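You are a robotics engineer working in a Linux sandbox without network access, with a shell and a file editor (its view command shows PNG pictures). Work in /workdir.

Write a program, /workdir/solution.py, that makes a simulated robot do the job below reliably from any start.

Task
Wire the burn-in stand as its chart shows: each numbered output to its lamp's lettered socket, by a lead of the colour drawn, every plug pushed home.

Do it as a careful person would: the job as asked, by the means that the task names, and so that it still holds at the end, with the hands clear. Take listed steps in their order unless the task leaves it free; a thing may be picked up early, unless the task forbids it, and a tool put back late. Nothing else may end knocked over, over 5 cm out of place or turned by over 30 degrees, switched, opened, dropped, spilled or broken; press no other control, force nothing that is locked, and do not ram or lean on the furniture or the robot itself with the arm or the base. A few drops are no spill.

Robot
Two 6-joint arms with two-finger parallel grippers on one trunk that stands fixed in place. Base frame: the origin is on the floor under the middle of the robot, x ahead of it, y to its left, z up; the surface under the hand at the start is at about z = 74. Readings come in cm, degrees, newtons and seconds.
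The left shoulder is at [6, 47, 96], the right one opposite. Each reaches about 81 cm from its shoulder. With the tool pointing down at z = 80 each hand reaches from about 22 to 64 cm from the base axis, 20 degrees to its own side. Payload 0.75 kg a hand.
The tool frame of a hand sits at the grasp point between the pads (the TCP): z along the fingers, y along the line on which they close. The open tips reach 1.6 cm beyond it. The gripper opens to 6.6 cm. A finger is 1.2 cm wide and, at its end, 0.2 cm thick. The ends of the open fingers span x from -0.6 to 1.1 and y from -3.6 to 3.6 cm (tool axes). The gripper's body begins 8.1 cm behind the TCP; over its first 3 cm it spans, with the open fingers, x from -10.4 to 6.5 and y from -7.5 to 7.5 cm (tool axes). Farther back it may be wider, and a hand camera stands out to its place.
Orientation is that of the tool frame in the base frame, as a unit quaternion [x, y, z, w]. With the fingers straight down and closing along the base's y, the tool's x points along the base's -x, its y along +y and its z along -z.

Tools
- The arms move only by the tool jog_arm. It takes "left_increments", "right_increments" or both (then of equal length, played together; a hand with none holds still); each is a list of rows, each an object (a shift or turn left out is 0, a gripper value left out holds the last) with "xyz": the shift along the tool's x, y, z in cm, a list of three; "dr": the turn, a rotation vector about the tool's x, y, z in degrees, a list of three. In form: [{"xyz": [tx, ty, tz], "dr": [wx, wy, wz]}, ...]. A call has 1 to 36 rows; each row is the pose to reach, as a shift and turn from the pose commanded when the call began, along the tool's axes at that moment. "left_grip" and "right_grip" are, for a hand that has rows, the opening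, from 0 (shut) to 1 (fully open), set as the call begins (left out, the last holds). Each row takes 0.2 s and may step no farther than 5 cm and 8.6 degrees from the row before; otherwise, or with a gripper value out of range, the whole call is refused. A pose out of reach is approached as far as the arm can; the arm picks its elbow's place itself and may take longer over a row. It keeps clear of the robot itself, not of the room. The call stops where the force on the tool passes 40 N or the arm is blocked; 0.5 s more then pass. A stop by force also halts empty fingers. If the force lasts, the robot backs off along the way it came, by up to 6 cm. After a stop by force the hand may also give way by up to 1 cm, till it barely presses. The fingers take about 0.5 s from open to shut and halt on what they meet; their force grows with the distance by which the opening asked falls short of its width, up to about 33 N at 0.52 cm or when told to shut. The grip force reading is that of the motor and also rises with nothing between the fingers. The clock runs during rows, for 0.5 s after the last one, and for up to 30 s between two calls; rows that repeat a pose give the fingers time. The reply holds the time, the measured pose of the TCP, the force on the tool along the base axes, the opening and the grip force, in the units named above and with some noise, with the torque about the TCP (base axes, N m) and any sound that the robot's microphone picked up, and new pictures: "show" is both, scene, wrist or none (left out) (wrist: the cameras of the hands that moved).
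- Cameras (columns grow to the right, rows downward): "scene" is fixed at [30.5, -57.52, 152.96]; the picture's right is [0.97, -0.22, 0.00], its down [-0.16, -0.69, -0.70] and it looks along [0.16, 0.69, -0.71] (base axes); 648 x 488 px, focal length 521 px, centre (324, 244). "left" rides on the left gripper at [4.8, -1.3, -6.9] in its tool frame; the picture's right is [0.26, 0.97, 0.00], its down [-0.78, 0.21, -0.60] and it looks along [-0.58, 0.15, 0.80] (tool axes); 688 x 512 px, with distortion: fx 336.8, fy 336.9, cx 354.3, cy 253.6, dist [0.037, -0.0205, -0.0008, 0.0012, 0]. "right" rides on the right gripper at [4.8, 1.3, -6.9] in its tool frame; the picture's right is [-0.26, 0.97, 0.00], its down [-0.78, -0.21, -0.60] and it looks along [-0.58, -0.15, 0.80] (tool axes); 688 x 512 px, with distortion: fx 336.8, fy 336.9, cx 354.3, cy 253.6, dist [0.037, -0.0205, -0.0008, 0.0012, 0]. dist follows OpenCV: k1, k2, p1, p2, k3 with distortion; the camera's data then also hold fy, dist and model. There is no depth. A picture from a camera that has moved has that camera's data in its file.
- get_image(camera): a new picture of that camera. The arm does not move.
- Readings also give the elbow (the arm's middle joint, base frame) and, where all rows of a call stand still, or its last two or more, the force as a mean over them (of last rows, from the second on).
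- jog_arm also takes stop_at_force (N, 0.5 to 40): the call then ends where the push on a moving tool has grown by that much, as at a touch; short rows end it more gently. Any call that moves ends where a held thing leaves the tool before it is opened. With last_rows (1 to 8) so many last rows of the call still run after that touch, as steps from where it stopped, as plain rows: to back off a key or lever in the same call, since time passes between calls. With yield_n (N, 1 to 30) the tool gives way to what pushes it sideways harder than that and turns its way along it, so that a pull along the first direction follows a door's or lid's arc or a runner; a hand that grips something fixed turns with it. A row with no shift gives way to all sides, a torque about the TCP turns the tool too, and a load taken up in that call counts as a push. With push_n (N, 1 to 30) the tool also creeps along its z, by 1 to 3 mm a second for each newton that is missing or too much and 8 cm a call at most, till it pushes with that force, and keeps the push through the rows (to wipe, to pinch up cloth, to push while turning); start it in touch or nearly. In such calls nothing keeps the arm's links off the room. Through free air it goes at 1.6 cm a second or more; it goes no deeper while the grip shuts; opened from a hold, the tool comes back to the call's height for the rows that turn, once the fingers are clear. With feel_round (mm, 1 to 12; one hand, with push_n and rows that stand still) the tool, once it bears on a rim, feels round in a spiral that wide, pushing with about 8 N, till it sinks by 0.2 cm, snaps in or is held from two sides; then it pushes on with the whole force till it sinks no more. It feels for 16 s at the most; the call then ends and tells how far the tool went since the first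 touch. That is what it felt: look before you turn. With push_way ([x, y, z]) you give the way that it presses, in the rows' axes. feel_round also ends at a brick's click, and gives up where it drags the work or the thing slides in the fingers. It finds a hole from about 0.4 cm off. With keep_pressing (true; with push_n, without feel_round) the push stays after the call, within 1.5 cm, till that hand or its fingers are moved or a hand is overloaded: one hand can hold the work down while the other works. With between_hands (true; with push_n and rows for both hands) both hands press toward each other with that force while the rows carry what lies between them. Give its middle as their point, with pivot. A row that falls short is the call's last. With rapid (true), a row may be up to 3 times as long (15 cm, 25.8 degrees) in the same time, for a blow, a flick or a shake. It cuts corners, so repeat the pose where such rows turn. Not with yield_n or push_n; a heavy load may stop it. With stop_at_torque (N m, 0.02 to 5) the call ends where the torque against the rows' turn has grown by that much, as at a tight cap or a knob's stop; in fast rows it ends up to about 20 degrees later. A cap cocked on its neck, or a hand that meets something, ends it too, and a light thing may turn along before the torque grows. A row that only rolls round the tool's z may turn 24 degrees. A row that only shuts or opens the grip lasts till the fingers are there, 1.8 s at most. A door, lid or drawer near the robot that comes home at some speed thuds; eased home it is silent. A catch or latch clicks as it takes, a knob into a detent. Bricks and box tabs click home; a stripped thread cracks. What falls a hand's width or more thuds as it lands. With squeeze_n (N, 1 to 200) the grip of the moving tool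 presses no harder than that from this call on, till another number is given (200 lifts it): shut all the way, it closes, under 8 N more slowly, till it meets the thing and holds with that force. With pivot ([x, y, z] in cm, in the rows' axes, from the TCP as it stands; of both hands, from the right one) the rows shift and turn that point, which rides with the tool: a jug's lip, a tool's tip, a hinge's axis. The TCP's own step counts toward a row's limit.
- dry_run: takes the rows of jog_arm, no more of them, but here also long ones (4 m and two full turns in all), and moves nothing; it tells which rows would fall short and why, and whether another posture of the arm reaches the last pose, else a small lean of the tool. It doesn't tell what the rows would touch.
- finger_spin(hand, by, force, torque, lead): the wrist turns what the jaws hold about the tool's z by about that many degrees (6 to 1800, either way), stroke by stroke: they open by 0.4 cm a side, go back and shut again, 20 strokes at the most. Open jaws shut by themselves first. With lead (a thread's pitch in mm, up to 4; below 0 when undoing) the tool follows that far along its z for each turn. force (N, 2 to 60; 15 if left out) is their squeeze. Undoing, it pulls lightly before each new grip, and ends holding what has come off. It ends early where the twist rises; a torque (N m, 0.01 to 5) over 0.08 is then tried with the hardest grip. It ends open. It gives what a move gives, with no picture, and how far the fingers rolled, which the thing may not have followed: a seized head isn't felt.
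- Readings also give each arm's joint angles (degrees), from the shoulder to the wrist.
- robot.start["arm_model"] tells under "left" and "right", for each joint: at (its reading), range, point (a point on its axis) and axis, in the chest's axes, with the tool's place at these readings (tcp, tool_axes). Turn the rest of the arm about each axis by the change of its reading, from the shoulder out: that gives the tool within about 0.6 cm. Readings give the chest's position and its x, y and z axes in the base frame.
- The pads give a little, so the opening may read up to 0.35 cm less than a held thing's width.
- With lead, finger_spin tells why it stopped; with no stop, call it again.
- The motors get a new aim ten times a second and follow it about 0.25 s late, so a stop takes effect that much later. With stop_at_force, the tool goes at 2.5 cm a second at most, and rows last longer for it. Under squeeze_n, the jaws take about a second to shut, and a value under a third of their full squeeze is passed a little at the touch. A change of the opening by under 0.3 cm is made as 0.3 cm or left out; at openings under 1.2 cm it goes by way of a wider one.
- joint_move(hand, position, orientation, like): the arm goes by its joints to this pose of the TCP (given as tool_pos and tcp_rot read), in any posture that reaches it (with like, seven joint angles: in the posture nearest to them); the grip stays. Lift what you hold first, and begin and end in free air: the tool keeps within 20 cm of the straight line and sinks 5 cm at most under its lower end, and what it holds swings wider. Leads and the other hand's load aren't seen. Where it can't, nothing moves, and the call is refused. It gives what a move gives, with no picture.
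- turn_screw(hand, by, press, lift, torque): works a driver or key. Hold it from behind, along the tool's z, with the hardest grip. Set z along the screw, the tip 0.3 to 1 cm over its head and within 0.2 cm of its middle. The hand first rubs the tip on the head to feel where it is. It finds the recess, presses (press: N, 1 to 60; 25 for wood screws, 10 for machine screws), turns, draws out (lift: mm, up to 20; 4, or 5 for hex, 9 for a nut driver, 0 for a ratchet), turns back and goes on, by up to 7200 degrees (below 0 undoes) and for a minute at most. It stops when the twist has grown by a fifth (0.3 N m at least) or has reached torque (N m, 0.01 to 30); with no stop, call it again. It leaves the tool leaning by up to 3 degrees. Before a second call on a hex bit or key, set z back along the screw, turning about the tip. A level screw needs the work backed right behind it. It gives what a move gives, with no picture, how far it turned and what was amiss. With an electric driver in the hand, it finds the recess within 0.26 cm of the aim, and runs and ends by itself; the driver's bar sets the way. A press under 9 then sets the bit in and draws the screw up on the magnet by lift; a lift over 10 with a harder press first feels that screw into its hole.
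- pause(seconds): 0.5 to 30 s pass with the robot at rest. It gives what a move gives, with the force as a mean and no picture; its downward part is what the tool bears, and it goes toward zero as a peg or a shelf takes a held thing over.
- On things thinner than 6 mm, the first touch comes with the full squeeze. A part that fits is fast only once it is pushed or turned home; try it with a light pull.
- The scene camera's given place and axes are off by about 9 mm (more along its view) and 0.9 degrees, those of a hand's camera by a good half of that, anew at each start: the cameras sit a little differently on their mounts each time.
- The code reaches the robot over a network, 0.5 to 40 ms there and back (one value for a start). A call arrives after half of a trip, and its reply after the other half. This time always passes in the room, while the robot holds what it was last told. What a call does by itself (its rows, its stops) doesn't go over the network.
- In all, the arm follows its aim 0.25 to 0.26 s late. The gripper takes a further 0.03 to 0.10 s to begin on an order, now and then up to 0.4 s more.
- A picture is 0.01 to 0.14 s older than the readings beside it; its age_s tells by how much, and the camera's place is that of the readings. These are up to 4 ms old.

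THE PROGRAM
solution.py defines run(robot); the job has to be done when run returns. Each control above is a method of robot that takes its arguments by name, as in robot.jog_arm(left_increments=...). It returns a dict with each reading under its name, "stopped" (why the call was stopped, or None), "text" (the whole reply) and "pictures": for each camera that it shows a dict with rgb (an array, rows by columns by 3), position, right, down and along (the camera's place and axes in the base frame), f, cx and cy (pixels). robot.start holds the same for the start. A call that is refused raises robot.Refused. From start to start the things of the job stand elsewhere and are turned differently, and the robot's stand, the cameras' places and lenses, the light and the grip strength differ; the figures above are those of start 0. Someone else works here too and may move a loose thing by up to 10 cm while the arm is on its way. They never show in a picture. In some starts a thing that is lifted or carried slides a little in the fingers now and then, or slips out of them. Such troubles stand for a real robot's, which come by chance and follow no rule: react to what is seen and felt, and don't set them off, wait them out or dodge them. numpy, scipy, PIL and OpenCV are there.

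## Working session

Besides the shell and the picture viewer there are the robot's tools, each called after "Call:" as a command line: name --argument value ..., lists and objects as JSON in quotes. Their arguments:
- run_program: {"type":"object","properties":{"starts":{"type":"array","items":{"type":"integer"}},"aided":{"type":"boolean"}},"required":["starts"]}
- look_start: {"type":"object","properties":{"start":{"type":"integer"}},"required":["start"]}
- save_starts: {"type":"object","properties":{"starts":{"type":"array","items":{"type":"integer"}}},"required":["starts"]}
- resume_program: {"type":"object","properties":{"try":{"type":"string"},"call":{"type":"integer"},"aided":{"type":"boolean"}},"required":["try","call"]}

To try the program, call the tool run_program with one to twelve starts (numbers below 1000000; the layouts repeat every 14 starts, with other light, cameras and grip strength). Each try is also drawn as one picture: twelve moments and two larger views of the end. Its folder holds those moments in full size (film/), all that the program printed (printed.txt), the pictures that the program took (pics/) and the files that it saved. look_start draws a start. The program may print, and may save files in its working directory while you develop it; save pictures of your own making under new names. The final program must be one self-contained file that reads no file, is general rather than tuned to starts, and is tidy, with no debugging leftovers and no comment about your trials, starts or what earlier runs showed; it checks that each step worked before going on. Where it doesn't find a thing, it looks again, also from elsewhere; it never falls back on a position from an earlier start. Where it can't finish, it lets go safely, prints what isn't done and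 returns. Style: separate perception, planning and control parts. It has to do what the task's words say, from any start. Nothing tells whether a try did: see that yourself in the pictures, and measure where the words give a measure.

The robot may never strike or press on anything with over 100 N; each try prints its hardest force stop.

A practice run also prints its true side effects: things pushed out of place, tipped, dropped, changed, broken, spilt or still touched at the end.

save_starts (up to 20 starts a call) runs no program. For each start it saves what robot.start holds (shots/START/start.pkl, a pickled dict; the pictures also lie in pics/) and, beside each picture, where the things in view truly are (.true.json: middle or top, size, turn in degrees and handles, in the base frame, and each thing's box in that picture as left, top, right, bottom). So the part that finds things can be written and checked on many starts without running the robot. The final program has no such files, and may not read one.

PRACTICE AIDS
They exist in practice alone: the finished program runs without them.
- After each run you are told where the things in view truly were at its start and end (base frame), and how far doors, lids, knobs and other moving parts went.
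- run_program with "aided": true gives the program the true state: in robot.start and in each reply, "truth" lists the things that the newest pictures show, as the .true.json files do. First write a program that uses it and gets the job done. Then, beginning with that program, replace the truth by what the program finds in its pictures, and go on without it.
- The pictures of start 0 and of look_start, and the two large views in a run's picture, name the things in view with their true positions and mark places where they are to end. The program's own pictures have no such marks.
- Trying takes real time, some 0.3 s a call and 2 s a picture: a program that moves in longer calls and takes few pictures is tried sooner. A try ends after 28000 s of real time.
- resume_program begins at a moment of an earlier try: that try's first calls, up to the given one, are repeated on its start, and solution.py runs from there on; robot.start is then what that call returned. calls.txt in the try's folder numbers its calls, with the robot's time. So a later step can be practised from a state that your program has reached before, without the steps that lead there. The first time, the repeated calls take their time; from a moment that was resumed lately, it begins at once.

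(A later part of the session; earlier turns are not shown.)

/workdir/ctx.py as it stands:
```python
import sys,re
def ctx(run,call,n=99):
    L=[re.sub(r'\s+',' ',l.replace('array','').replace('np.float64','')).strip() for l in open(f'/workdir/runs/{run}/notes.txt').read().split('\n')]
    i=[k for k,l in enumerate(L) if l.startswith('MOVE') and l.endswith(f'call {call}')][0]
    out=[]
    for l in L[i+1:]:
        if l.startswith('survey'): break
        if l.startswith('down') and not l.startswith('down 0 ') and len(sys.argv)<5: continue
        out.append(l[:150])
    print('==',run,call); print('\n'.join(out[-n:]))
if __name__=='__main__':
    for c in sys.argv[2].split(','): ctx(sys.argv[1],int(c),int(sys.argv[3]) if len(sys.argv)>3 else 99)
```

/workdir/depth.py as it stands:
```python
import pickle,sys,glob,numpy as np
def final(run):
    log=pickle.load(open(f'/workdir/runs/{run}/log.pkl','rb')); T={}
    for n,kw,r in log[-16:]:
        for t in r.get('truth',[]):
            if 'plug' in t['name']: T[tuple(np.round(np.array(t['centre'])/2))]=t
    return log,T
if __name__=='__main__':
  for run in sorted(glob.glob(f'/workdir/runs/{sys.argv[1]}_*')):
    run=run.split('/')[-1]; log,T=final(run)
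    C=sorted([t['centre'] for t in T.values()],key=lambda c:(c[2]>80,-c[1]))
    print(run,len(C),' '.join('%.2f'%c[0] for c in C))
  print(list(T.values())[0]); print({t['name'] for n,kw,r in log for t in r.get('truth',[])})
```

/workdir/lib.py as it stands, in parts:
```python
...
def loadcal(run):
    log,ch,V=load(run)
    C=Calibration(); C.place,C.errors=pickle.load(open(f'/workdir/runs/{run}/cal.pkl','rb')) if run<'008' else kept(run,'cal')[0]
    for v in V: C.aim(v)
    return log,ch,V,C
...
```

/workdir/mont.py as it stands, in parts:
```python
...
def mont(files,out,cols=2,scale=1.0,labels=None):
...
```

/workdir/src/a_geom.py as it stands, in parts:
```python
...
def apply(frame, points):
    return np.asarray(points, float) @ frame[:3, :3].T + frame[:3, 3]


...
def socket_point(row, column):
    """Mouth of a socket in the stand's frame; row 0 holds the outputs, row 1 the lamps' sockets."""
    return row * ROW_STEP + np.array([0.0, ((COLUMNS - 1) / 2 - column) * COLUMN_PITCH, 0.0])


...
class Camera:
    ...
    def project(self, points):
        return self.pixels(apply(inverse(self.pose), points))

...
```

Call:
run_program --starts '[23,26,27,25,28,15,19,20,17,21]' --aided true

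```text
start 23: the program ran to its end; ended at 2319 s after 819 calls; force stops 0; side effects: none; picture: runs/013_start23/film.png
truly, at the start (base frame, cm): red lead middle [24.2, 14.9, 74.3]; red plug middle [32.9, 18.7, 74.6], turned -80.0 degrees; red plug middle [33.7, 14.2, 74.6], turned -80.0 degrees; yellow lead middle [26.7, 30.8, 74.3]; yellow plug middle [36.1, 29.3, 74.6], turned -113.0 degrees; yellow plug middle [34.3, 25.0, 74.6], turned -113.0 degrees; yellow lead middle [31.8, -26.3, 74.3]; yellow plug middle [39.6, -20.9, 74.6], turned -70.0 degrees; yellow plug middle [41.2, -25.2, 74.6], turned -70.0 degrees; red lead middle [30.6, 41.8, 74.3]; red plug middle [40.0, 43.8, 74.6], turned -93.0 degrees; red plug middle [39.8, 39.2, 74.6], turned -93.0 degrees; yellow lead middle [25.7, 8.4, 74.3]; yellow plug middle [35.2, 8.9, 74.6], turned -101.0 degrees; yellow plug middle [34.4, 4.4, 74.6], turned -101.0 degrees; red lead middle [24.8, -2.3, 74.3]
truly, at the end (base frame, cm): red lead middle [40.1, -4.7, 78.2]; red plug middle [44.2, 5.7, 77.0], turned -89.0 degrees; red plug middle [50.2, -12.2, 82.8], turned -91.0 degrees; yellow lead middle [40.0, 31.5, 77.6]; yellow plug middle [50.1, 32.8, 82.8], turned -92.0 degrees; yellow plug middle [44.1, 23.8, 77.0], turned -90.0 degrees; yellow lead middle [40.1, -22.7, 77.5]; yellow plug middle [44.2, -30.2, 77.0], turned -90.0 degrees; red lead middle [39.7, 22.6, 79.2]; red plug middle [44.1, 32.7, 77.0], turned -89.0 degrees; red plug middle [50.1, 14.8, 82.9], turned -90.0 degrees; yellow lead middle [39.1, 21.6, 78.4]; yellow plug middle [50.1, 23.8, 82.8], turned -90.0 degrees; yellow plug middle [44.2, 14.8, 77.0], turned -90.0 degrees; red lead middle [40.0, -4.7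, 77.6]; red plug middle [50.2, -3.2, 82.8], turned -91.0 degrees

start 26: the program ran to its end; ended at 2602 s after 883 calls; force stops 0; side effects: none; picture: runs/013_start26/film.png
truly, at the start (base frame, cm): red lead middle [26.0, 21.3, 74.5]; red plug middle [35.4, 19.4, 74.7], turned -116.0 degrees; red plug middle [33.3, 15.2, 74.6], turned -116.0 degrees; yellow lead middle [29.9, 24.2, 74.3]; yellow plug middle [37.9, 29.2, 74.6], turned -74.0 degrees; yellow plug middle [39.5, 24.9, 74.6], turned -72.0 degrees; yellow lead middle [27.7, -23.5, 74.3]; yellow plug middle [36.3, -19.3, 74.6], turned -78.0 degrees; yellow plug middle [37.2, -23.8, 74.6], turned -78.0 degrees; red lead middle [30.5, 32.9, 74.3]; red plug middle [37.2, 39.7, 74.6], turned -59.0 degrees; red plug middle [39.6, 35.7, 74.6], turned -59.0 degrees; yellow lead middle [25.7, 8.6, 74.3]; yellow plug middle [35.3, 8.0, 74.6], turned -108.0 degrees; yellow plug middle [33.8, 3.6, 74.6], turned -108.0 degrees; red lead middle [27.7, -7.2, 74.3]
truly, at the end (base frame, cm): red lead middle [39.6, -4.4, 79.3]; red plug middle [44.2, 5.7, 77.0], turned -90.0 degrees; red plug middle [50.2, -12.3, 82.8], turned -90.0 degrees; yellow lead middle [40.0, 31.3, 77.8]; yellow plug middle [50.2, 32.7, 82.9], turned -90.0 degrees; yellow plug middle [44.1, 23.8, 77.0], turned -90.0 degrees; yellow lead middle [40.1, -22.7, 77.6]; yellow plug middle [50.2, -21.2, 82.8], turned -91.0 degrees; yellow plug middle [44.2, -30.3, 77.0], turned -90.0 degrees; red lead middle [39.6, 22.6, 79.4]; red plug middle [44.2, 32.7, 77.0], turned -90.0 degrees; red plug middle [50.2, 14.8, 82.8], turned -90.0 degrees; yellow lead middle [39.1, 21.6, 78.5]; yellow plug middle [50.2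, 23.7, 82.8], turned -90.0 degrees; yellow plug middle [44.2, 14.7, 77.0], turned -90.0 degrees; red lead middle [39.1, -5.5, 78.5]

start 27: the program ran to its end; ended at 2164 s after 772 calls; force stops 0; side effects: none; picture: runs/013_start27/film.png
truly, at the start (base frame, cm): red lead middle [33.8, 13.2, 74.3]; red plug middle [43.3, 12.3, 74.6], turned -110.0 degrees; red plug middle [41.8, 8.0, 74.6], turned -110.0 degrees; yellow lead middle [26.0, 24.3, 74.3]; yellow plug middle [35.1, 21.7, 74.6], turned -120.0 degrees; yellow plug middle [32.8, 17.7, 74.6], turned -120.0 degrees; yellow lead middle [35.3, -30.2, 74.3]; yellow plug middle [43.3, -25.0, 74.6], turned -71.0 degrees; yellow plug middle [44.8, -29.4, 74.6], turned -71.0 degrees; red lead middle [35.6, 38.2, 74.3]; red plug middle [45.0, 39.1, 74.6], turned -99.0 degrees; red plug middle [44.4, 34.6, 74.6], turned -99.0 degrees; yellow lead middle [28.5, 3.3, 74.4]; yellow plug middle [38.0, 2.5, 74.6], turned -109.0 degrees; yellow plug middle [36.5, -1.9, 74.7], turned -109.0 degrees; red lead middle [36.0, -2.3, 74.3]
truly, at the end (base frame, cm): red lead middle [44.8, -9.5, 78.9]; red plug middle [49.2, 0.7, 77.0], turned -90.0 degrees; red plug middle [55.2, -17.3, 82.8], turned -90.0 degrees; yellow lead middle [44.9, 26.4, 77.7]; yellow plug middle [55.1, 27.8, 82.8], turned -93.0 degrees; yellow plug middle [49.1, 18.8, 77.0], turned -90.0 degrees; yellow lead middle [45.2, -27.7, 77.4]; yellow plug middle [55.2, -26.2, 82.8], turned -90.0 degrees; yellow plug middle [49.2, -35.2, 77.0], turned -90.0 degrees; red lead middle [44.9, 17.5, 78.7]; red plug middle [49.2, 27.7, 77.0], turned -89.0 degrees; red plug middle [55.2, 9.8, 82.8], turned -90.0 degrees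; yellow lead middle [44.4, 17.4, 79.5]; yellow plug middle [55.2, 18.7, 82.8], turned -89.0 degrees; yellow plug middle [49.1, 9.8, 77.1], turned 145.0 degrees; red lead middle [45.1, -9.7, 77.5]

start 25: the program ran to its end; ended at 1943 s after 701 calls; force stops 0; side effects: none; picture: runs/013_start25/film.png
truly, at the start (base frame, cm): red lead middle [32.1, -0.3, 74.3]; red plug middle [41.4, 1.7, 74.6], turned -92.0 degrees; red plug middle [41.2, -2.9, 74.6], turned -92.0 degrees; yellow lead middle [36.1, 14.3, 74.3]; yellow plug middle [45.6, 12.8, 74.6], turned -116.0 degrees; yellow plug middle [43.6, 8.7, 74.6], turned -116.0 degrees; yellow lead middle [27.7, -43.3, 74.3]; yellow plug middle [34.2, -36.4, 74.6], turned -58.0 degrees; yellow plug middle [36.7, -40.3, 74.6], turned -58.0 degrees; red lead middle [28.4, 23.4, 74.3]; red plug middle [37.8, 22.4, 74.6], turned -110.0 degrees; red plug middle [36.3, 18.1, 74.6], turned -110.0 degrees; yellow lead middle [34.3, -6.6, 74.3]; yellow plug middle [43.9, -7.0, 74.6], turned -106.0 degrees; yellow plug middle [42.6, -11.4, 74.6], turned -106.0 degrees; red lead middle [30.1, -16.2, 74.3]
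truly, at the end (base frame, cm): red lead middle [44.9, -19.6, 78.6]; red plug middle [49.2, -9.3, 77.0], turned -90.0 degrees; red plug middle [55.2, -27.2, 82.8], turned -90.0 degrees; yellow lead middle [44.7, 16.3, 77.8]; yellow plug middle [55.1, 17.8, 82.8], turned -92.0 degrees; yellow plug middle [49.2, 8.8, 77.0], turned -91.0 degrees; yellow lead middle [44.0, -38.6, 78.8]; yellow plug middle [55.2, -36.2, 82.8], turned -91.0 degrees; yellow plug middle [49.2, -45.3, 77.0], turned -90.0 degrees; red lead middle [44.8, 7.9, 79.8]; red plug middle [49.2, 17.7, 77.1], turned -90.0 degrees; red plug middle [55.2, -0.2, 82.8], turned -97.0 degrees; yellow lead middle [44.0, 6.4, 78.8]; yellow plug middle [55.1, 8.7, 82.8], turned -89.0 degrees; yellow plug middle [49.1, -0.3, 77.0], turned -89.0 degrees; red lead middle [45.0, -19.7, 77.5]

start 28: the program ran to its end; ended at 2284 s after 805 calls; force stops 0; side effects: none; picture: runs/013_start28/film.png
truly, at the start (base frame, cm): red lead middle [30.0, 19.2, 74.3]; red plug middle [39.2, 21.5, 74.6], turned -90.0 degrees; red plug middle [39.2, 16.9, 74.6], turned -90.0 degrees; yellow lead middle [26.1, 29.4, 74.3]; yellow plug middle [35.5, 31.0, 74.6], turned -94.0 degrees; yellow plug middle [35.2, 26.4, 74.6], turned -94.0 degrees; yellow lead middle [29.3, -17.2, 74.4]; yellow plug middle [38.4, -14.8, 74.7], turned -90.0 degrees; yellow plug middle [38.7, -19.5, 74.6], turned -91.0 degrees; red lead middle [28.6, 37.7, 74.3]; red plug middle [35.4, 44.4, 74.6], turned -59.0 degrees; red plug middle [37.7, 40.5, 74.6], turned -59.0 degrees; yellow lead middle [35.9, 14.0, 74.3]; yellow plug middle [45.5, 15.9, 74.6], turned -102.0 degrees; yellow plug middle [44.6, 11.4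, 74.6], turned -102.0 degrees; red lead middle [33.3, 1.1, 74.3]
truly, at the end (base frame, cm): red lead middle [45.1, 0.3, 78.1]; red plug middle [49.2, 10.7, 77.0], turned -89.0 degrees; red plug middle [55.2, -7.2, 82.8], turned -91.0 degrees; yellow lead middle [44.9, 36.2, 77.7]; yellow plug middle [55.2, 37.8, 82.8], turned -90.0 degrees; yellow plug middle [49.2, 28.7, 77.0], turned -90.0 degrees; yellow lead middle [43.9, -18.6, 79.2]; yellow plug middle [55.2, -16.2, 82.8], turned -91.0 degrees; yellow plug middle [49.2, -25.2, 77.0], turned -91.0 degrees; red lead middle [44.7, 27.4, 79.0]; red plug middle [49.2, 37.7, 77.0], turned -90.0 degrees; red plug middle [55.2, 19.7, 82.8], turned -89.0 degrees; yellow lead middle [44.3, 26.2, 78.1]; yellow plug middle [55.2, 28.7, 82.8], turned -90.0 degrees; yellow plug middle [49.2, 19.8, 77.0], turned -90.0 degrees; red lead middle [44.9, 0.3, 77.5]

start 15: the program ran to its end; ended at 2474 s after 876 calls; force stops 0; side effects: none; picture: runs/013_start15/film.png
truly, at the start (base frame, cm): red lead middle [31.7, 24.8, 74.3]; red plug middle [41.5, 23.3, 74.6], turned -127.0 degrees; red plug middle [38.7, 19.6, 74.6], turned -127.0 degrees; yellow lead middle [28.9, 30.2, 74.3]; yellow plug middle [38.3, 32.1, 74.6], turned -93.0 degrees; yellow plug middle [38.1, 27.5, 74.6], turned -92.0 degrees; yellow lead middle [32.8, -20.6, 74.3]; yellow plug middle [41.8, -17.2, 74.6], turned -83.0 degrees; yellow plug middle [42.3, -21.8, 74.6], turned -83.0 degrees; red lead middle [37.5, 45.6, 74.3]; red plug middle [46.9, 44.3, 74.6], turned -112.0 degrees; red plug middle [45.2, 40.0, 74.6], turned -112.0 degrees; yellow lead middle [28.6, 14.1, 74.3]; yellow plug middle [38.0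, 15.4, 74.6], turned -96.0 degrees; yellow plug middle [37.5, 10.8, 74.6], turned -96.0 degrees; red lead middle [36.1, 6.8, 74.3]
truly, at the end (base frame, cm): red lead middle [45.0, 0.1, 78.7]; red plug middle [49.2, 10.8, 77.0], turned -90.0 degrees; red plug middle [55.2, -7.3, 82.8], turned -89.0 degrees; yellow lead middle [45.1, 36.4, 77.5]; yellow plug middle [55.1, 37.8, 82.8], turned -91.0 degrees; yellow plug middle [49.2, 28.8, 77.0], turned -90.0 degrees; yellow lead middle [45.1, -17.6, 77.6]; yellow plug middle [55.2, -16.2, 82.8], turned -92.0 degrees; yellow plug middle [49.2, -25.2, 77.0], turned -90.0 degrees; red lead middle [44.7, 27.6, 79.3]; red plug middle [49.1, 37.8, 77.1], turned -90.0 degrees; red plug middle [55.2, 19.8, 82.8], turned -90.0 degrees; yellow lead middle [44.1, 26.5, 78.4]; yellow plug middle [55.1, 28.8, 82.8], turned -90.0 degrees; yellow plug middle [49.2, 19.7, 77.0], turned -89.0 degrees; red lead middle [44.9, 0.2, 77.5]

start 19: the program ran to its end; ended at 2342 s after 808 calls; force stops 0; side effects: none; picture: runs/013_start19/film.png
truly, at the start (base frame, cm): red lead middle [26.0, 19.7, 74.3]; red plug middle [35.5, 21.1, 74.6], turned -96.0 degrees; red plug middle [35.0, 16.5, 74.6], turned -96.0 degrees; yellow lead middle [30.4, 30.8, 75.6]; yellow plug middle [39.1, 32.2, 74.6], turned -109.0 degrees; yellow plug middle [37.6, 27.8, 74.6], turned -109.0 degrees; yellow lead middle [35.7, -17.1, 74.3]; yellow plug middle [44.9, -14.7, 74.6], turned -90.0 degrees; yellow plug middle [45.0, -19.3, 74.6], turned -90.0 degrees; red lead middle [23.7, 32.9, 74.3]; red plug middle [30.2, 39.8, 74.6], turned -57.0 degrees; red plug middle [32.7, 36.0, 74.7], turned -58.0 degrees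; yellow lead middle [27.9, 8.3, 74.3]; yellow plug middle [36.5, 12.4, 74.6], turned -79.0 degrees; yellow plug middle [37.4, 7.9, 74.6], turned -79.0 degrees; red lead middle [36.5, 6.0, 74.3]
truly, at the end (base frame, cm): red lead middle [45.0, 0.0, 77.4]; red plug middle [55.2, 1.8, 82.8], turned -90.0 degrees; red plug middle [49.2, -7.2, 77.0], turned -90.0 degrees; yellow lead middle [45.7, 35.0, 78.8]; yellow plug middle [55.1, 37.8, 82.8], turned -90.0 degrees; yellow plug middle [49.1, 28.8, 77.0], turned -90.0 degrees; yellow lead middle [45.2, -17.8, 77.5]; yellow plug middle [55.2, -16.2, 82.9], turned -90.0 degrees; yellow plug middle [49.2, -25.2, 77.0], turned -90.0 degrees; red lead middle [45.0, 27.3, 78.6]; red plug middle [49.1, 37.7, 77.0], turned -88.0 degrees; red plug middle [55.2, 19.8, 82.8], turned -90.0 degrees; yellow lead middle [43.9, 26.5, 79.1]; yellow plug middle [55.1, 28.8, 82.8], turned -90.0 degrees; yellow plug middle [49.1, 19.7, 77.0], turned -89.0 degrees; red lead middle [47.9, 0.3, 79.1]

start 20: the program ran to its end; ended at 2594 s after 912 calls; force stops 0; side effects: none; picture: runs/013_start20/film.png
truly, at the start (base frame, cm): red lead middle [30.0, 10.2, 74.3]; red plug middle [39.2, 8.0, 74.6], turned -119.0 degrees; red plug middle [37.1, 3.9, 74.6], turned -118.0 degrees; yellow lead middle [27.3, 16.1, 74.4]; yellow plug middle [36.9, 16.7, 74.6], turned -98.0 degrees; yellow plug middle [36.0, 12.2, 74.7], turned -101.0 degrees; yellow lead middle [34.9, -34.7, 74.4]; yellow plug middle [44.9, -31.9, 74.6], turned -86.0 degrees; yellow plug middle [43.3, -36.5, 74.6], turned -81.0 degrees; red lead middle [36.3, 24.8, 74.3]; red plug middle [42.2, 32.3, 74.6], turned -53.0 degrees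; red plug middle [45.0, 28.6, 74.6], turned -53.0 degrees; yellow lead middle [34.5, 1.7, 74.3]; yellow plug middle [44.1, -0.1, 74.6], turned -121.0 degrees; yellow plug middle [41.7, -4.1, 74.6], turned -121.0 degrees; red lead middle [35.7, -18.7, 74.4]
truly, at the end (base frame, cm): red lead middle [44.8, -14.6, 78.8]; red plug middle [49.2, -4.3, 77.0], turned -90.0 degrees; red plug middle [55.2, -22.3, 82.8], turned -90.0 degrees; yellow lead middle [44.8, 21.3, 77.9]; yellow plug middle [55.2, 22.8, 82.8], turned -92.0 degrees; yellow plug middle [49.2, 13.8, 77.0], turned -90.0 degrees; yellow lead middle [44.3, -33.7, 78.0]; yellow plug middle [55.2, -31.2, 82.8], turned -90.0 degrees; yellow plug middle [49.2, -40.2, 77.0], turned -90.0 degrees; red lead middle [44.8, 12.9, 80.9]; red plug middle [49.2, 22.7, 77.0], turned -80.0 degrees; red plug middle [55.2, 4.7, 82.8], turned -90.0 degrees; yellow lead middle [44.6, 11.1, 80.0]; yellow plug middle [55.2, 13.7, 82.8], turned -90.0 degrees; yellow plug middle [49.1, 4.7, 77.0], turned -90.0 degrees; red lead middle [45.0, -14.8, 77.5]

start 17: the program ran to its end; ended at 5707 s after 1709 calls; force stops 0; side effects: none; picture: runs/013_start17/film.png
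truly, at the start (base frame, cm): red lead middle [33.3, 16.0, 74.4]; red plug middle [40.4, 22.3, 74.6], turned -63.0 degrees; red plug middle [42.6, 18.3, 74.6], turned -62.0 degrees; yellow lead middle [29.1, 33.6, 74.3]; yellow plug middle [38.3, 31.4, 74.6], turned -117.0 degrees; yellow plug middle [36.2, 27.3, 74.6], turned -117.0 degrees; yellow lead middle [30.5, -16.2, 74.5]; yellow plug middle [40.0, -15.9, 74.6], turned -104.0 degrees; yellow plug middle [38.8, -21.2, 74.8], turned -109.0 degrees; red lead middle [26.6, 42.1, 74.3]; red plug middle [36.2, 41.8, 74.6], turned -106.0 degrees; red plug middle [34.9, 37.4, 74.6], turned -106.0 degrees; yellow lead middle [33.1, 11.9, 74.4]; yellow plug middle [42.3, 13.7, 74.7], turned -94.0 degrees; yellow plug middle [42.3, 9.1, 74.6], turned -93.0 degrees; red lead middle [27.5, -0.9, 74.5]
truly, at the end (base frame, cm): red lead middle [44.7, 0.4, 79.2]; red plug middle [49.2, 10.7, 77.0], turned -90.0 degrees; red plug middle [55.2, -7.2, 82.8], turned -90.0 degrees; yellow lead middle [45.0, 36.3, 77.7]; yellow plug middle [55.1, 37.8, 82.9], turned -91.0 degrees; yellow plug middle [49.2, 28.8, 77.0], turned -91.0 degrees; yellow lead middle [45.0, -17.7, 77.7]; yellow plug middle [55.2, -16.2, 82.8], turned -91.0 degrees; yellow plug middle [49.1, -25.2, 77.0], turned -90.0 degrees; red lead middle [45.1, 27.6, 78.3]; red plug middle [49.2, 37.7, 77.0], turned -89.0 degrees; red plug middle [55.2, 19.8, 82.8], turned -92.0 degrees; yellow lead middle [44.2, 26.9, 79.0]; yellow plug middle [55.2, 28.7, 82.8], turned -90.0 degrees; yellow plug middle [49.2, 19.8, 77.0], turned -90.0 degrees; red lead middle [45.7, -1.7, 79.9]

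start 21: the program ran to its end; ended at 7652 s after 2408 calls; force stops 0; side effects: none; picture: runs/013_start21/film.png
truly, at the start (base frame, cm): red lead middle [29.3, 23.5, 74.4]; red plug middle [38.4, 20.7, 74.6], turned -122.0 degrees; red plug middle [36.0, 16.6, 74.7], turned -124.0 degrees; yellow lead middle [32.7, 33.5, 74.3]; yellow plug middle [42.2, 32.8, 74.6], turned -108.0 degrees; yellow plug middle [40.7, 28.4, 74.6], turned -108.0 degrees; yellow lead middle [28.3, -22.3, 74.3]; yellow plug middle [36.5, -17.4, 74.6], turned -73.0 degrees; yellow plug middle [37.8, -21.8, 74.6], turned -73.0 degrees; red lead middle [32.5, 44.7, 74.3]; red plug middle [42.1, 44.8, 74.6], turned -103.0 degrees; red plug middle [41.0, 40.3, 74.6], turned -103.0 degrees; yellow lead middle [34.0, 16.0, 74.3]; yellow plug middle [43.4, 15.1, 74.6], turned -112.0 degrees; yellow plug middle [41.9, 10.7, 74.6], turned -110.0 degrees; red lead middle [31.5, 5.1, 74.3]
truly, at the end (base frame, cm): red lead middle [35.6, 44.6, 74.6]; red plug middle [42.6, 43.1, 74.7], turned 147.0 degrees; red plug middle [28.0, 36.6, 74.6], turned 143.0 degrees; yellow lead middle [44.4, 35.3, 77.5]; yellow plug middle [55.1, 37.8, 82.7], turned -90.0 degrees; yellow plug middle [49.1, 28.8, 77.0], turned -92.0 degrees; yellow lead middle [45.0, -17.7, 77.7]; yellow plug middle [55.1, -16.2, 82.8], turned -91.0 degrees; yellow plug middle [49.2, -25.2, 77.0], turned -90.0 degrees; red lead middle [45.2, 0.8, 78.0]; red plug middle [49.2, 10.7, 77.0], turned -90.0 degrees; red plug middle [55.2, -7.3, 82.8], turned -90.0 degrees; yellow lead middle [43.9, 25.4, 78.2]; yellow plug middle [55.1, 28.7, 82.8], turned -89.0 degrees; yellow plug middle [49.1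, 19.7, 77.0], turned -88.0 degrees; red lead middle [45.0, 0.2, 77.5]
Not done: the red lead from output 1 to socket C.
```

```bash
cd /workdir; python3 depth.py 013 | head -10; for s in 23 26 27 25 28 15 19 20; do echo == $s $(grep -c MOVE runs/013_start$s/notes.txt); python3 short.py 013_start$s -q | grep -B1 -E "SETBACK|MISW|HEARD" | grep -v "^--" | cut -c1-100; grep -c "MOVE.*Push" runs/013_start$s/notes.txt; done
```

```text
013_start15 11 49.10 49.20 49.20 49.20 49.20 55.10 55.10 55.20 55.20 55.20 55.20
013_start17 12 49.20 49.20 49.20 49.20 49.20 49.10 55.10 55.20 55.20 55.10 55.20 55.20
013_start19 14 49.10 49.10 49.10 49.20 49.20 49.20 49.20 55.10 55.10 55.20 55.20 55.20 55.20 55.20
013_start20 12 49.20 49.20 49.10 49.20 49.20 49.20 55.20 55.20 55.20 55.20 55.20 55.20
013_start21 12 42.60 28.00 49.10 49.10 49.20 49.20 49.20 55.10 55.10 55.10 55.20 55.10
013_start23 13 44.10 44.10 44.20 44.20 44.20 44.20 44.20 50.10 50.10 50.10 50.20 50.20 50.20
013_start25 10 49.20 49.20 49.10 49.20 49.20 55.10 55.10 55.20 55.20 55.20
013_start26 10 44.20 44.10 44.20 44.20 44.20 50.20 50.20 50.20 50.20 50.20
013_start27 11 49.20 49.10 49.10 49.20 49.20 55.10 55.20 55.20 55.20 55.20 55.20
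013_start28 10 49.20 49.20 49.20 49.20 49.20 55.20 55.20 55.20 55.20 55.20
== 23 22
0
== 26 22
0
== 27 20
0
== 25 18
0
== 28 22
0
== 15 24
0
== 19 21
0
== 20 24
0
```

```bash
cd /workdir && python3 short.py 013_start21 | cut -c1-140
```

```text
   calibrated [50.97 5.98 76.99 -0.2 ] 0.48 [8, 13, 15, 15, 8, 12, 13, 10] 020 101 211 350 431 540 670 761
38 L76 y(38,-22,0.1) h17 (0, 7) r l28 r0 g0 c0.0 | 14 0 of 0 r44 r40 y32 y28 r20 r16 y15c y10 r6 r1 y-5 y-10 y-18 y-22 r-29 r-33
75 L76 y(38,-18,0.2) h62 (1, 6) r l22 r0 g0 c0.4 | 14 1 of 1 r44 r40 y32 y28 r20 r16 y15c y10 r6 r1 y-5 y-10 y-18 r-29c r-33
113 L67 r(45,-29,0.0) h2 (0, 6) r l28 r0 g0 c0.0 | 14 2 of 2 r44 r40 y32 y28 r20 r16 y15c y10 r6 r1 y-5 y-10 r-29 r-33
154 L67 r(45,-32,-0.0) h-42 (1, 7) r l28 r0 g0 c0.0 | 14 3 of 3 r44 r40 y32 y28 r20 r16 y15c y10 r6 r1 y-5 y-10 r-32
191 L10 y(41,28,0.1) h-19 (0, 1) l l28 r0 g0 c1.1 | 14 4 of 4 r44 r40 y32 y28 r20 r16 y15c y10 r6 r1 y-5 y-10
227 L10 y(44,33,0.2) h16 (1, 0) l l28 r0 g0 c0.0 | 14 5 of 5 r44 r40 y33 r20c r16 y15c y10 r6 r1 y-5 y-10
264 L54 r(41,1,0.1) h-8 (0, 5) r l28 r0 g0 c0.0 | 14 6 of 6 r44 r40 r20 r16 y15c y10 r6 r1 y-5 y-10
300 L54 r(42,5,0.1) h45 (1, 4) r l35 r12 g0 c1.2 | 14 7 of 7 r44 r40 r20 r16 y15c y10 r5 y-5c y-10c
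341 L21 y(44,15,0.1) h-22 (1, 1) l l28 r0 g0 c0.0 | 14 8 of 8 r44 r40 r20 r16 y15c y10 y-5T y-10
393 L21 y(42,10,0.2) h-68 (0, 2) l l28 r0 g0 c0.0 | 14 9 of 9 r44 r40 r21c r19 y10 y-5T y-10
446 L02 r(41,40,0.2) h-15 TOW 35,41>29,41 h-14 l l-10 r0 gcord c5.0 | 28 10 of 10 r44 r40 r22T?28 r21V?28 y-5T y-10
486 L43 y(44,-5,0.0) h-20 TOW 35,-2>30,-11 h-22 r l8 r0 gcord c5.0 | 28 10 of 10 r44 r40 r22T?28 r21V?28 y-5T y-10
528 L02 r(36,40,0.2) h-11 REL 34,22 h-30 l l-0 r0 g0 c5.1 | 28 10 of 10 r44 r40 r22T?28 r22V?28 y-9V?28 y-10?28
571 L02 r(41,42,0.3) h38 (0, 0) l l22 r0 g0 c1.1 | 28 10 of 10 r42 r22T?28 r22 r21TV?28 y-9?28 y-10V?28
   SETBACK the plug can't be pushed home as it is held 585
615 L35 r(35,22,0.2) h-64 REL 31,-5 h0 l l28 r0 g0 c3.6 | 28 10 of 10 r36cV?27 r35 r22T?27 r22c y-9V?28 y-10?28
658 L35 r(31,-5,0.2) h2 (1, 5) r l28 r0 g0 c0.0 | 28 10 of 10 r22?26 r19c r0cV?26 r-5 y-9V?28 y-10?28
711 L35 r(36,15,0.2) h117 TOW 38,11>34,4 h114 l Fl0 r0 gcord c7.0 | 28 11 of 11 r23T r22 r15c y-9?27 y-10V?27
753 L35 r(33,9,0.2) h117 REL 43,8 h0 l Fl-0 r0 g0 c6.5 | 28 11 of 11 r22TV?27 r22?27 r9 y-9?28 y-10V?28
797 L35 r(43,9,0.2) h36 (0, 3) l l28 r0 g0 c0.2 | 28 11 of 11 r23TV?28 r22?28 r9 y-10V?28 y-10?28
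848 L43 y(39,-9,0.3) h3 TOW 33,-10>29,-10 h10 r l8 r0 gcord c6.5 | 28 12 of 12 r23TV?27 r22?27 y-9?28 y-10V?28
875 L43 y(36,-10,0.1) h6 REL 40,10 h30 r l38 r0 g0 c5.4 | 14 12 of 12 r23T r22 y-10 y-10
918 L43 y(40,-9,0.2) h-44 (0, 4) l l28 r0 g0 c0.0 | 28 12 of 12 r23TV?27 r22?27 y10 y-9
956 L43 y(40,10,0.1) h50 (1, 3) l l28 r0 g0 c0.0 | 14 13 of 13 r23T r22 y10
994 L02 r(43,23,0.0) h65 TOW 38,15>30,15 h49 l l8 r0 gcord c8.0 | 14 14 of 14 r23T r22
1021 L02 r(43,22,0.5) h23 TOW 33,20>33,7 h-1 l l8 r0 gcord c10.2 | 14 14 of 14 r22 r20 [('proud', (1, 3), (0.15))]
1048 L02 r(36,16,0.2) h74 (0, 0) l l22 r0 g0 c6.4 | 14 14 of 14 r16 r13 [('proud', (1, 3), (0.25))]
   SETBACK the plug can't be pushed home as it is held 1063
1078 L02 r(43,40,0.2) h-2 (0, 0) l l16 r0 g5 c3.4 | 14 14 of 14 r40 r29 [('proud', (0, 4), (0.16))]
   SETBACK the plug can't be pushed home as it is held 1093
1108 L02 r(43,43,0.2) h10 (0, 0) l l22 r0 g0 c1.0 | 14 14 of 14 r43 r29 [('proud', (1, 3), (0.18))]
   SETBACK the plug can't be pushed home as it is held 1123
1138 L02 r(43,43,0.2) h-18 (0, 0) l l16 r0 g2 c1.5 | 14 14 of 14 r43 r32 [('proud', (0, 4), (0.18))]
   SETBACK the plug can't be pushed home as it is held 1161
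1191 L02 r(44,42,0.5) h10 (0, 0) l l22 r0 g0 c0.4 | 28 14 of 14 r42 r29 [('proud', (1, 3), (0.19))]
   SETBACK the plug would not go in 1232
1262 L02 r(44,42,0.5) h-20 (0, 0) l l22 r0 g0 c0.4 | 28 14 of 14 r42?29 r33?29 [('proud', (1, 3), (0.21))]
   SETBACK the plug can't be pushed home as it is held 1276
1306 L02 r(44,42,0.5) h-21 (0, 0) l l22 r0 g0 c0.4 | 28 14 of 14 r42 r34 [('proud', (0, 4), (0.16))]
   SETBACK the plug would not go in 1343
1373 L02 r(43,42,0.5) h-23 (0, 0) l l22 r0 g0 c0.4 | 28 14 of 14 r42 r34
   SETBACK the plug can't be pushed home as it is held 1387
1417 L02 r(43,42,0.5) h-23 (0, 0) l l22 r0 g0 c0.4 | 28 14 of 14 r42?31 r35?31
   SETBACK the plug can't be pushed home as it is held 1431
1461 L02 r(43,42,0.5) h-23 (0, 0) l l22 r0 g0 c0.4 | 28 14 of 14 r42?34 r35?34
   SETBACK the plug can't be pushed home as it is held 1475
1505 L43 y(56,10,8.2) h0 (1, 3) l l28 r0 g0 c0.0 | 28 14 of 14 r43?30 r36?30 [('proud', (1, 3), (0.25))]
1553 L02 r(43,43,0.6) h-25 (0, 0) l l22 r0 g0 c0.4 | 28 14 of 14 r43?31 r36?31 [('proud', (0, 4), (0.16))]
   SETBACK the plug would not go in 1590
1620 L43 y(50,1,2.4) h0 (0, 4) l l28 r0 g0 c4.0 | 28 14 of 14 r42?33 r36?33 [('proud', (0, 4), (0.23))]
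1668 L02 r(43,42,0.6) h-26 (0, 0) l l22 r0 g0 c0.4 | 28 14 of 14 r42?33 r36?33
   SETBACK the plug can't be pushed home as it is held 1682
1697 L02 r(43,44,0.3) h-36 (0, 0) l l22 r0 g0 c0.4 | 14 14 of 14 r44 r37
   SETBACK the plug can't be pushed home as it is held 1712
1727 L43 y(50,1,2.4) h0 (0, 4) l l28 r0 g0 c4.0 | 14 14 of 14 r43 r37 [('proud', (0, 4), (0.18))]
1761 L02 r(43,43,0.3) h-35 (0, 0) l l22 r0 g0 c0.4 | 14 14 of 14 r43 r37
   SETBACK the plug would not go in 1799
1814 L02 r(43,43,0.3) h-35 (0, 0) l l22 r0 g0 c0.4 | 14 14 of 14 r43 r36
   SETBACK the plug can't be pushed home as it is held 1829
1844 L02 r(43,43,0.3) h-34 (0, 0) l l22 r0 g0 c0.4 | 14 14 of 14 r43 r36
   SETBACK the plug would not go in 1882
1897 L02 r(43,42,0.3) h-33 (0, 0) l l22 r0 g0 c0.4 | 14 14 of 14 r43 r36
   SETBACK the plug would not go in 1939
1954 L02 r(43,43,0.3) h-31 (0, 0) l l22 r0 g0 c0.4 | 14 14 of 14 r43 r36
   SETBACK the plug can't be pushed home as it is held 1969
1984 L43 y(50,1,2.4) h0 (0, 4) l l28 r0 g0 c4.0 | 14 14 of 14 r43 r36 [('proud', (0, 4), (0.18))]
2018 L02 r(43,43,0.3) h-33 (0, 0) l l22 r0 g0 c0.4 | 14 14 of 14 r43 r36
   SETBACK the plug can't be pushed home as it is held 2033
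2048 L02 r(43,43,0.3) h-34 (0, 0) l l22 r0 g0 c0.4 | 14 14 of 14 r43 r36
   SETBACK the plug can't be pushed home as it is held 2063
2078 L02 r(43,43,0.3) h-34 (0, 0) l l22 r0 g0 c0.4 | 14 14 of 14 r43 r36
   SETBACK the plug can't be pushed home as it is held 2093
2108 L02 r(43,43,0.2) h-34 (0, 0) l l22 r0 g0 c0.4 | 14 14 of 14 r43 r36
   SETBACK the plug can't be pushed home as it is held 2123
2138 L02 r(43,43,0.3) h-32 (0, 0) l l22 r0 g0 c0.4 | 14 14 of 14 r43 r36
   SETBACK the plug can't be pushed home as it is held 2153
2168 L02 r(43,43,0.2) h-33 (0, 0) l l22 r0 g0 c0.4 | 14 14 of 14 r43 r36
   SETBACK the plug can't be pushed home as it is held 2183
2198 L02 r(43,43,0.3) h-34 (0, 0) l l22 r0 g0 c0.4 | 14 14 of 14 r43 r36
   SETBACK the plug can't be pushed home as it is held 2213
2228 L02 r(43,43,0.3) h-33 (0, 0) l l22 r0 g0 c0.4 | 14 14 of 14 r43 r36
   SETBACK the plug can't be pushed home as it is held 2243
2258 L02 r(43,43,0.3) h-32 (0, 0) l l22 r0 g0 c0.4 | 14 14 of 14 r43 r36
   SETBACK the plug can't be pushed home as it is held 2273
2288 L02 r(43,43,0.3) h-32 (0, 0) l l22 r0 g0 c0.4 | 14 14 of 14 r43 r36
   SETBACK the plug can't be pushed home as it is held 2303
2318 L02 r(43,43,0.2) h-33 (0, 0) l l22 r0 g0 c0.4 | 14 14 of 14 r43 r36
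   SETBACK the plug can't be pushed home as it is held 2333
2348 L02 r(43,43,0.3) h-33 (0, 0) l l22 r0 g0 c0.4 | 14 14 of 14 r43 r36
   SETBACK the plug can't be pushed home as it is held 2363
2378 L02 r(43,43,0.3) h-32 (0, 0) l l22 r0 g0 c0.4 | 14 14 of 14 r43 r36
   SETBACK the plug can't be pushed home as it is held 2393
S 2408 14 14 of 14 r43 r36
```

```bash
cd /workdir && python3 ctx.py 013_start21 571,1048,1191,2018 14 | cut -c1-190; python3 short.py 013_start17 -q | cut -c1-100 | tail -n +2
```

```text
== 013_start21 571
approach 1 [ 0.12 0.09 -0.19 -3.53 1.63 0.68] 0.95 0 z 0.68
approach 2 [ 0.1 0.08 -0.15 -3.96 2.46 0.89] 0.95 0 z 0.72
down 0 [-0.03 -0.06 -0.12 -0.03 0.12 -0.19] [-0.9 0.1 1.4]
shut 1.2
held [-0.1 -0. 0.1 -0.33 -2.2 0.19] 0.94 0 1.2 tips [-0.2 -0.42 0.79 -0.07] gap 0.18
held [ 0. 0. 0.06 -0.33 -0.56 0.34] 0.94 0 1.2 tips [-0.2 -0.49 0.79 -0.14] gap 0.15
failed: the plug can't be pushed home as it is held
SETBACK the plug can't be pushed home as it is held 585
== 013_start21 1048
approach 1 [ 0.08 0.11 -0.26 -8.92 1.89 -0.21] 0.95 0 z 0.55
approach 2 [ 0.06 0.03 -0.19 -9.74 2.56 0.04] 0.94 0 z 0.61
down 0 [-0.13 0.07 -0. -0.07 0.14 -0.19] [ 0.9 -0.7 0.3]
shut 1.2
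held [-0.11 -0.04 0.18 -0.44 -5.05 0.45] 0.94 0 1.2 tips [-0.32 -0.56 0.69 -0.25] gap 0.09
held [-0.02 0.03 0.04 -0.22 -0.34 0.33] 0.94 0 1.2 tips [-0.3 -0.59 0.71 -0.29] gap 0.05
failed: the plug can't be pushed home as it is held
SETBACK the plug can't be pushed home as it is held 1063
== 013_start21 1191
held [ 0.01 -0.01 -0.06 -0.22 0.6 -0.05] 0.92 0 1.2 tips [-0.35 -0.84 0.64 -0.49] gap 0.25
held [ 0.01 0.02 0. -0.24 -0.06 -0.05] 0.92 0 1.2 tips [-0.36 -0.84 0.64 -0.49] gap 0.25
near [-1.4 -0. 0.04] [-0.4 -0.36 -0.78 0.21 -0.34 -0.22] None
push 2 [-1.02 -0.02 -0.07] [-7.82 0.53 2.26] call 1216
push 7 [-1.01 -0.02 -0.09] [-12.87 0.74 2.98] call 1217
push 13 [-0.99 -0.02 -0.1 ] [-18.91 -0.6 1.56] call 1218
held [ 0.01 -0. -0. -0.23 -0.28 -0.03] 0.93 0 1.2 tips [-0.37 -0.83 0.62 -0.49] gap 0.25
held [ 0. -0. -0.03 -0.21 0.55 -0.02] 0.92 0 1.2 tips [-0.37 -0.81 0.62 -0.46] gap 0.29
near [-1.36 -0.03 -0.05] [-0.38 -0.51 -0.71 -0.17 -0.18 0.12] None
push 2 [-0.97 0.01 0.09] [-9.44 0.51 4.74] call 1224
push 7 [-0.96 0. 0.07] [-16.38 0.55 6.72] call 1225
push 13 [-0.96 0.01 0.06] [-20.88 -0.17 5.58] call 1226
failed: the plug would not go in
SETBACK the plug would not go in 1232
== 013_start21 2018
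approach 1 [ 0.14 0.03 -0.07 -1.71 1.26 1.06] 0.95 0 z 0.85
approach 2 [ 0.16 0.03 -0.1 -1.32 1.42 0.98] 0.95 0 z 0.82
down 0 [ 0.03 0.08 -0.06 0.12 -0.15 -0.1 ] [-1.1 0.3 2. ]
shut 1.2
held [-0.07 -0.03 0.25 -0.54 -4.33 0.07] 0.92 0 1.2 tips [-0.32 -0.62 0.68 -0.31] gap 0.12
held [-0.02 -0.02 0.05 -0.25 -0.3 0.15] 0.93 0 1.2 tips [-0.3 -0.67 0.7 -0.36] gap 0.08
failed: the plug can't be pushed home as it is held
SETBACK the plug can't be pushed home as it is held 2033
38 L10 y(36,28,0.1) h-26 (0, 1) l l16 r0 g2 c2.3
74 L10 y(41,34,0.0) h30 (1, 0) l l28 r0 g0 c0.0
129 L54 r(36,1,-0.1) h9 (0, 5) r l28 r0 g0 c0.0
166 L54 r(35,4,0.0) h102 (1, 4) r l35 r12 g0 c1.2
218 L43 y(39,-6,-0.0) h0 (1, 3) l l35 r0 g0 c0.4
255 L43 y(39,-9,0.0) h-101 (0, 4) l l28 r0 g0 c0.2
308 L76 y(39,-21,0.2) h-17 (0, 7) r l28 r0 g6 c1.2
346 L76 y(41,-16,-0.0) h40 (1, 6) r l22 r0 g0 c1.3
398 L67 r(44,-27,-0.0) h-35 TOW 39,-23>31,-23 h-40 r l8 r0 gcord c5.0
439 L67 r(37,-26,-0.1) h-31 (0, 6) r l28 r0 g0 c0.0
490 L67 r(40,-29,-0.1) h-48 (1, 7) r l28 r0 g0 c0.0
542 L35 r(42,19,-0.0) h28 REL 39,-7 h-30 l l28 r0 g0 c3.0
585 L02 r(35,38,0.1) h-16 REL 42,20 h0 l l-0 r0 g0 c4.1
627 L02 r(37,40,0.1) h68 (0, 0) l l22 r0 g3 c1.9
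686 L02 r(43,21,0.0) h-50 (1, 2) l l22 r0 g0 c0.7
741 L35 r(34,14,0.1) h60 (0, 3) l l28 r0 g0 c0.0
792 L35 r(40,-7,0.1) h-65 (1, 5) r l28 r0 g0 c0.5
   MISWIRED (1, 5) (0, 5)
844 L21 y(43,6,2.3) h67 TOW 34,-7>28,-18 h30 r l8 r0 gcord c10.9
   MISWIRED (0, 3) (1, 4)
885 L35 r(55,-7,8.1) h-1 (1, 5) r l28 r0 g0 c0.0
933 L35 r(49,11,2.3) h1 (0, 3) l l28 r0 g0 c4.0
982 L21 y(36,-5,0.1) h62 TOW 32,-12>28,-18 h55 r l8 r0 gcord c7.5
1024 L21 y(32,-8,-0.3) h67 TOW 29,-16>29,-20 h-129 r Fl0 r0 gcord c21.0
   MISWIRED (0, 3) (1, 4)
1065 L21 y(33,-11,-0.1) h52 TOW 27,-20>30,-25 h49 r l8 r0 gcord c11.4
1106 L35 r(49,11,2.3) h0 (0, 3) l l28 r0 g0 c4.0
   MISWIRED (0, 3) (1, 4)
1155 L21 y(32,-12,-0.1) h68 TOW 30,-17>28,-20 h63 r l8 r0 gcord c11.0
   MISWIRED (1, 5) (0, 5)
1197 L21 y(34,-15,-0.1) h60 TOW 32,-20>28,-18 h63 r l8 r0 gcord c12.5
   MISWIRED (1, 4) None
1238 L35 r(55,-7,8.1) h0 (1, 5) r l28 r0 g0 c0.0
1286 L21 y(32,-14,-0.1) h53 TOW 28,-20>28,-26 h69 r Fl0 r0 gcord c14.0
1327 L21 y(28,-17,-0.1) h67 TOW 26,-29>33,-41 h-120 r l8 r0 gcord c15.5
1368 L54 r(55,2,8.1) h2 (1, 4) l l28 r-12 g0 c0.6
1417 L35 r(49,11,2.3) h0 (0, 3) l l28 r0 g0 c4.0
1465 L21 y(29,-27,-0.0) h92 REL 33,12 h30 r l28 r0 g0 c11.1
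   STOPPED 1476 stopped in row 8 (right hand): the force on the tool changed by as much as was asked
   SETBACK the arm was stopped on its way 1481
1512 L21 y(31,-26,-0.1) h-28 REL 36,13 h30 r l38 r0 g0 c12.9
1555 L21 y(36,12,0.0) h36 (1, 1) l l28 r0 g0 c9.0
1608 L21 y(37,12,0.1) h-113 (0, 2) l l28 r0 g3 c0.6
1661 L43 y(55,11,8.1) h0 (1, 3) l l28 r0 g0 c0.0
S 1709 28 16 of 16 [((0, 5), 36), ((1, 4), 36)]
```

```bash
cd /workdir && python3 -c "
exec(open('lib.py').read())
WANT=lambda i:1205<i<1232 or 580<i<585
log,ch,V,C=loadcal('013_start21'); print(C.place,[(v.call) for v in V])
ims=[]
for v in V[:8]:
    im=np.clip(v.rgb[...,::-1]*1.4,0,255).astype(np.uint8).copy()
    for s in np.ndindex(2,8):
        p=v.project(apply(C.stand,socket_point(*s)))
        if not np.isnan(p).any(): cv2.drawMarker(im,p.astype(int),(0,255,0),0,8)
    for d in v.dots: cv2.circle(im,d[:2].astype(int),int(d[2])+3,(255,0,255),1)
    ims.append(im[::-1,::-1])
mont(ims[:6],'tmp/m.png',3,0.75,[str(v.call) for v in V])
print({(tuple(t['centre']),t['name']) for n,kw,r in log[1200:1300] for t in r.get('truth',[]) if 'plug' not in t['name'] and 'lead' not in t['name']})
"; grep -n "near" runs/013_start21/notes.txt | cut -c1-140 | tail -22 | head -12; sed -n '/^def dark_dots\|^def find_dots/,/^def /p' src/b_calib.py; grep -n "^def \|^class " src/b_calib.py
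```

```text
[50.97  5.98 76.99 -0.2 ] [581, 1212, 1213, 1220, 1221, 1228]
set()
416: near [-1.5   0.06 -0.06] [-0.29 -0.31 -1.56 -0.11  0.43 -0.3 ] None
507: near [-1.47  0.05 -0.03] [-0.26 -0.45 -0.82  0.36 -0.13 -0.41] None
529: near [-1.41  0.17 -0.  ] [-0.19 -0.3  -1.08  0.49  0.09 -0.69] None
531: near [-1.45  0.01 -0.1 ] [-0.25 -0.42 -0.88 -0.29  0.07  0.15] None
537: near [-1.4  -0.    0.04] [-0.4  -0.36 -0.78  0.21 -0.34 -0.22] None
543: near [-1.36 -0.03 -0.05] [-0.38 -0.51 -0.71 -0.17 -0.18  0.12] None
579: near [-1.38 -0.03 -0.16] [-0.22 -0.44 -0.87 -0.17  0.06  0.19] None
585: near [-1.38  0.12 -0.05] [-0.32 -0.43 -0.73  0.3  -0.31 -0.36] None
591: near [-1.45 -0.09 -0.02] [-0.32 -0.34 -0.9  -0.06 -0.03 -0.37] None
679: near [-1.46 -0.05 -0.1 ] [-0.43 -0.4  -1.04  0.35  0.14 -0.27] None
685: near [-1.32  0.   -0.01] [-0.3  -0.38 -0.92 -0.17  0.11 -0.03] None
691: near [-1.4  -0.06 -0.07] [-0.24 -0.4  -0.96 -0.36  0.11  0.06] None
def find_dots(rgb):
    """Dark round spots on a light ground: rows of column, row and half-length in pixels."""
    grey = rgb.astype(np.float32).mean(2)
    disc = cv2.getStructuringElement(cv2.MORPH_ELLIPSE, (33, 33))
    ground = cv2.morphologyEx(cv2.GaussianBlur(grey, (0, 0), 0.7), cv2.MORPH_CLOSE, disc)
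    dark = (grey < 0.62 * ground) & (ground > 45)
    count, labels, stats, _ = cv2.connectedComponentsWithStats(dark.astype(np.uint8))
    dots = []
    for label in range(1, count):
        x, y, w, h, area = stats[label]
        inside = min(x, y) >= 3 and x + w + 3 <= grey.shape[1] and y + h + 3 <= grey.shape[0]
        if area < 5 or max(w, h) > 40 or not inside:
            continue
        window = np.s_[y - 2:y + h + 2, x - 2:x + w + 2]
        spot = labels[window] == label
        spread = np.linalg.eigvalsh(np.cov(np.nonzero(spot), bias=True) + np.eye(2) / 12)
        if area < 0.95 * 4 * np.pi * np.sqrt(spread.prod()) or spread[1] > 5 * spread[0]:
            continue
        weight = np.clip(0.85 - grey[window] / ground[window], 0, 1) * ndimage.binary_dilation(spot, np.ones((3, 3)))
        row, column = ndimage.center_of_mass(weight)
        dots.append((x - 2 + column, y - 2 + row, 2 * np.sqrt(spread[1])))
    return np.array(dots).reshape(-1, 3)


def match_dots(camera, dots, points, slack):
10:def find_dots(rgb):
34:def match_dots(camera, dots, points, slack):
74:def finger_edge(grey, start, end, outward, reach):
88:def find_finger_corners(cameras, mount, opening):
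117:class Calibration:
257:def calibrate_arm(views):
284:class HandView(Camera):
300:def read_tool(reply, side):
```

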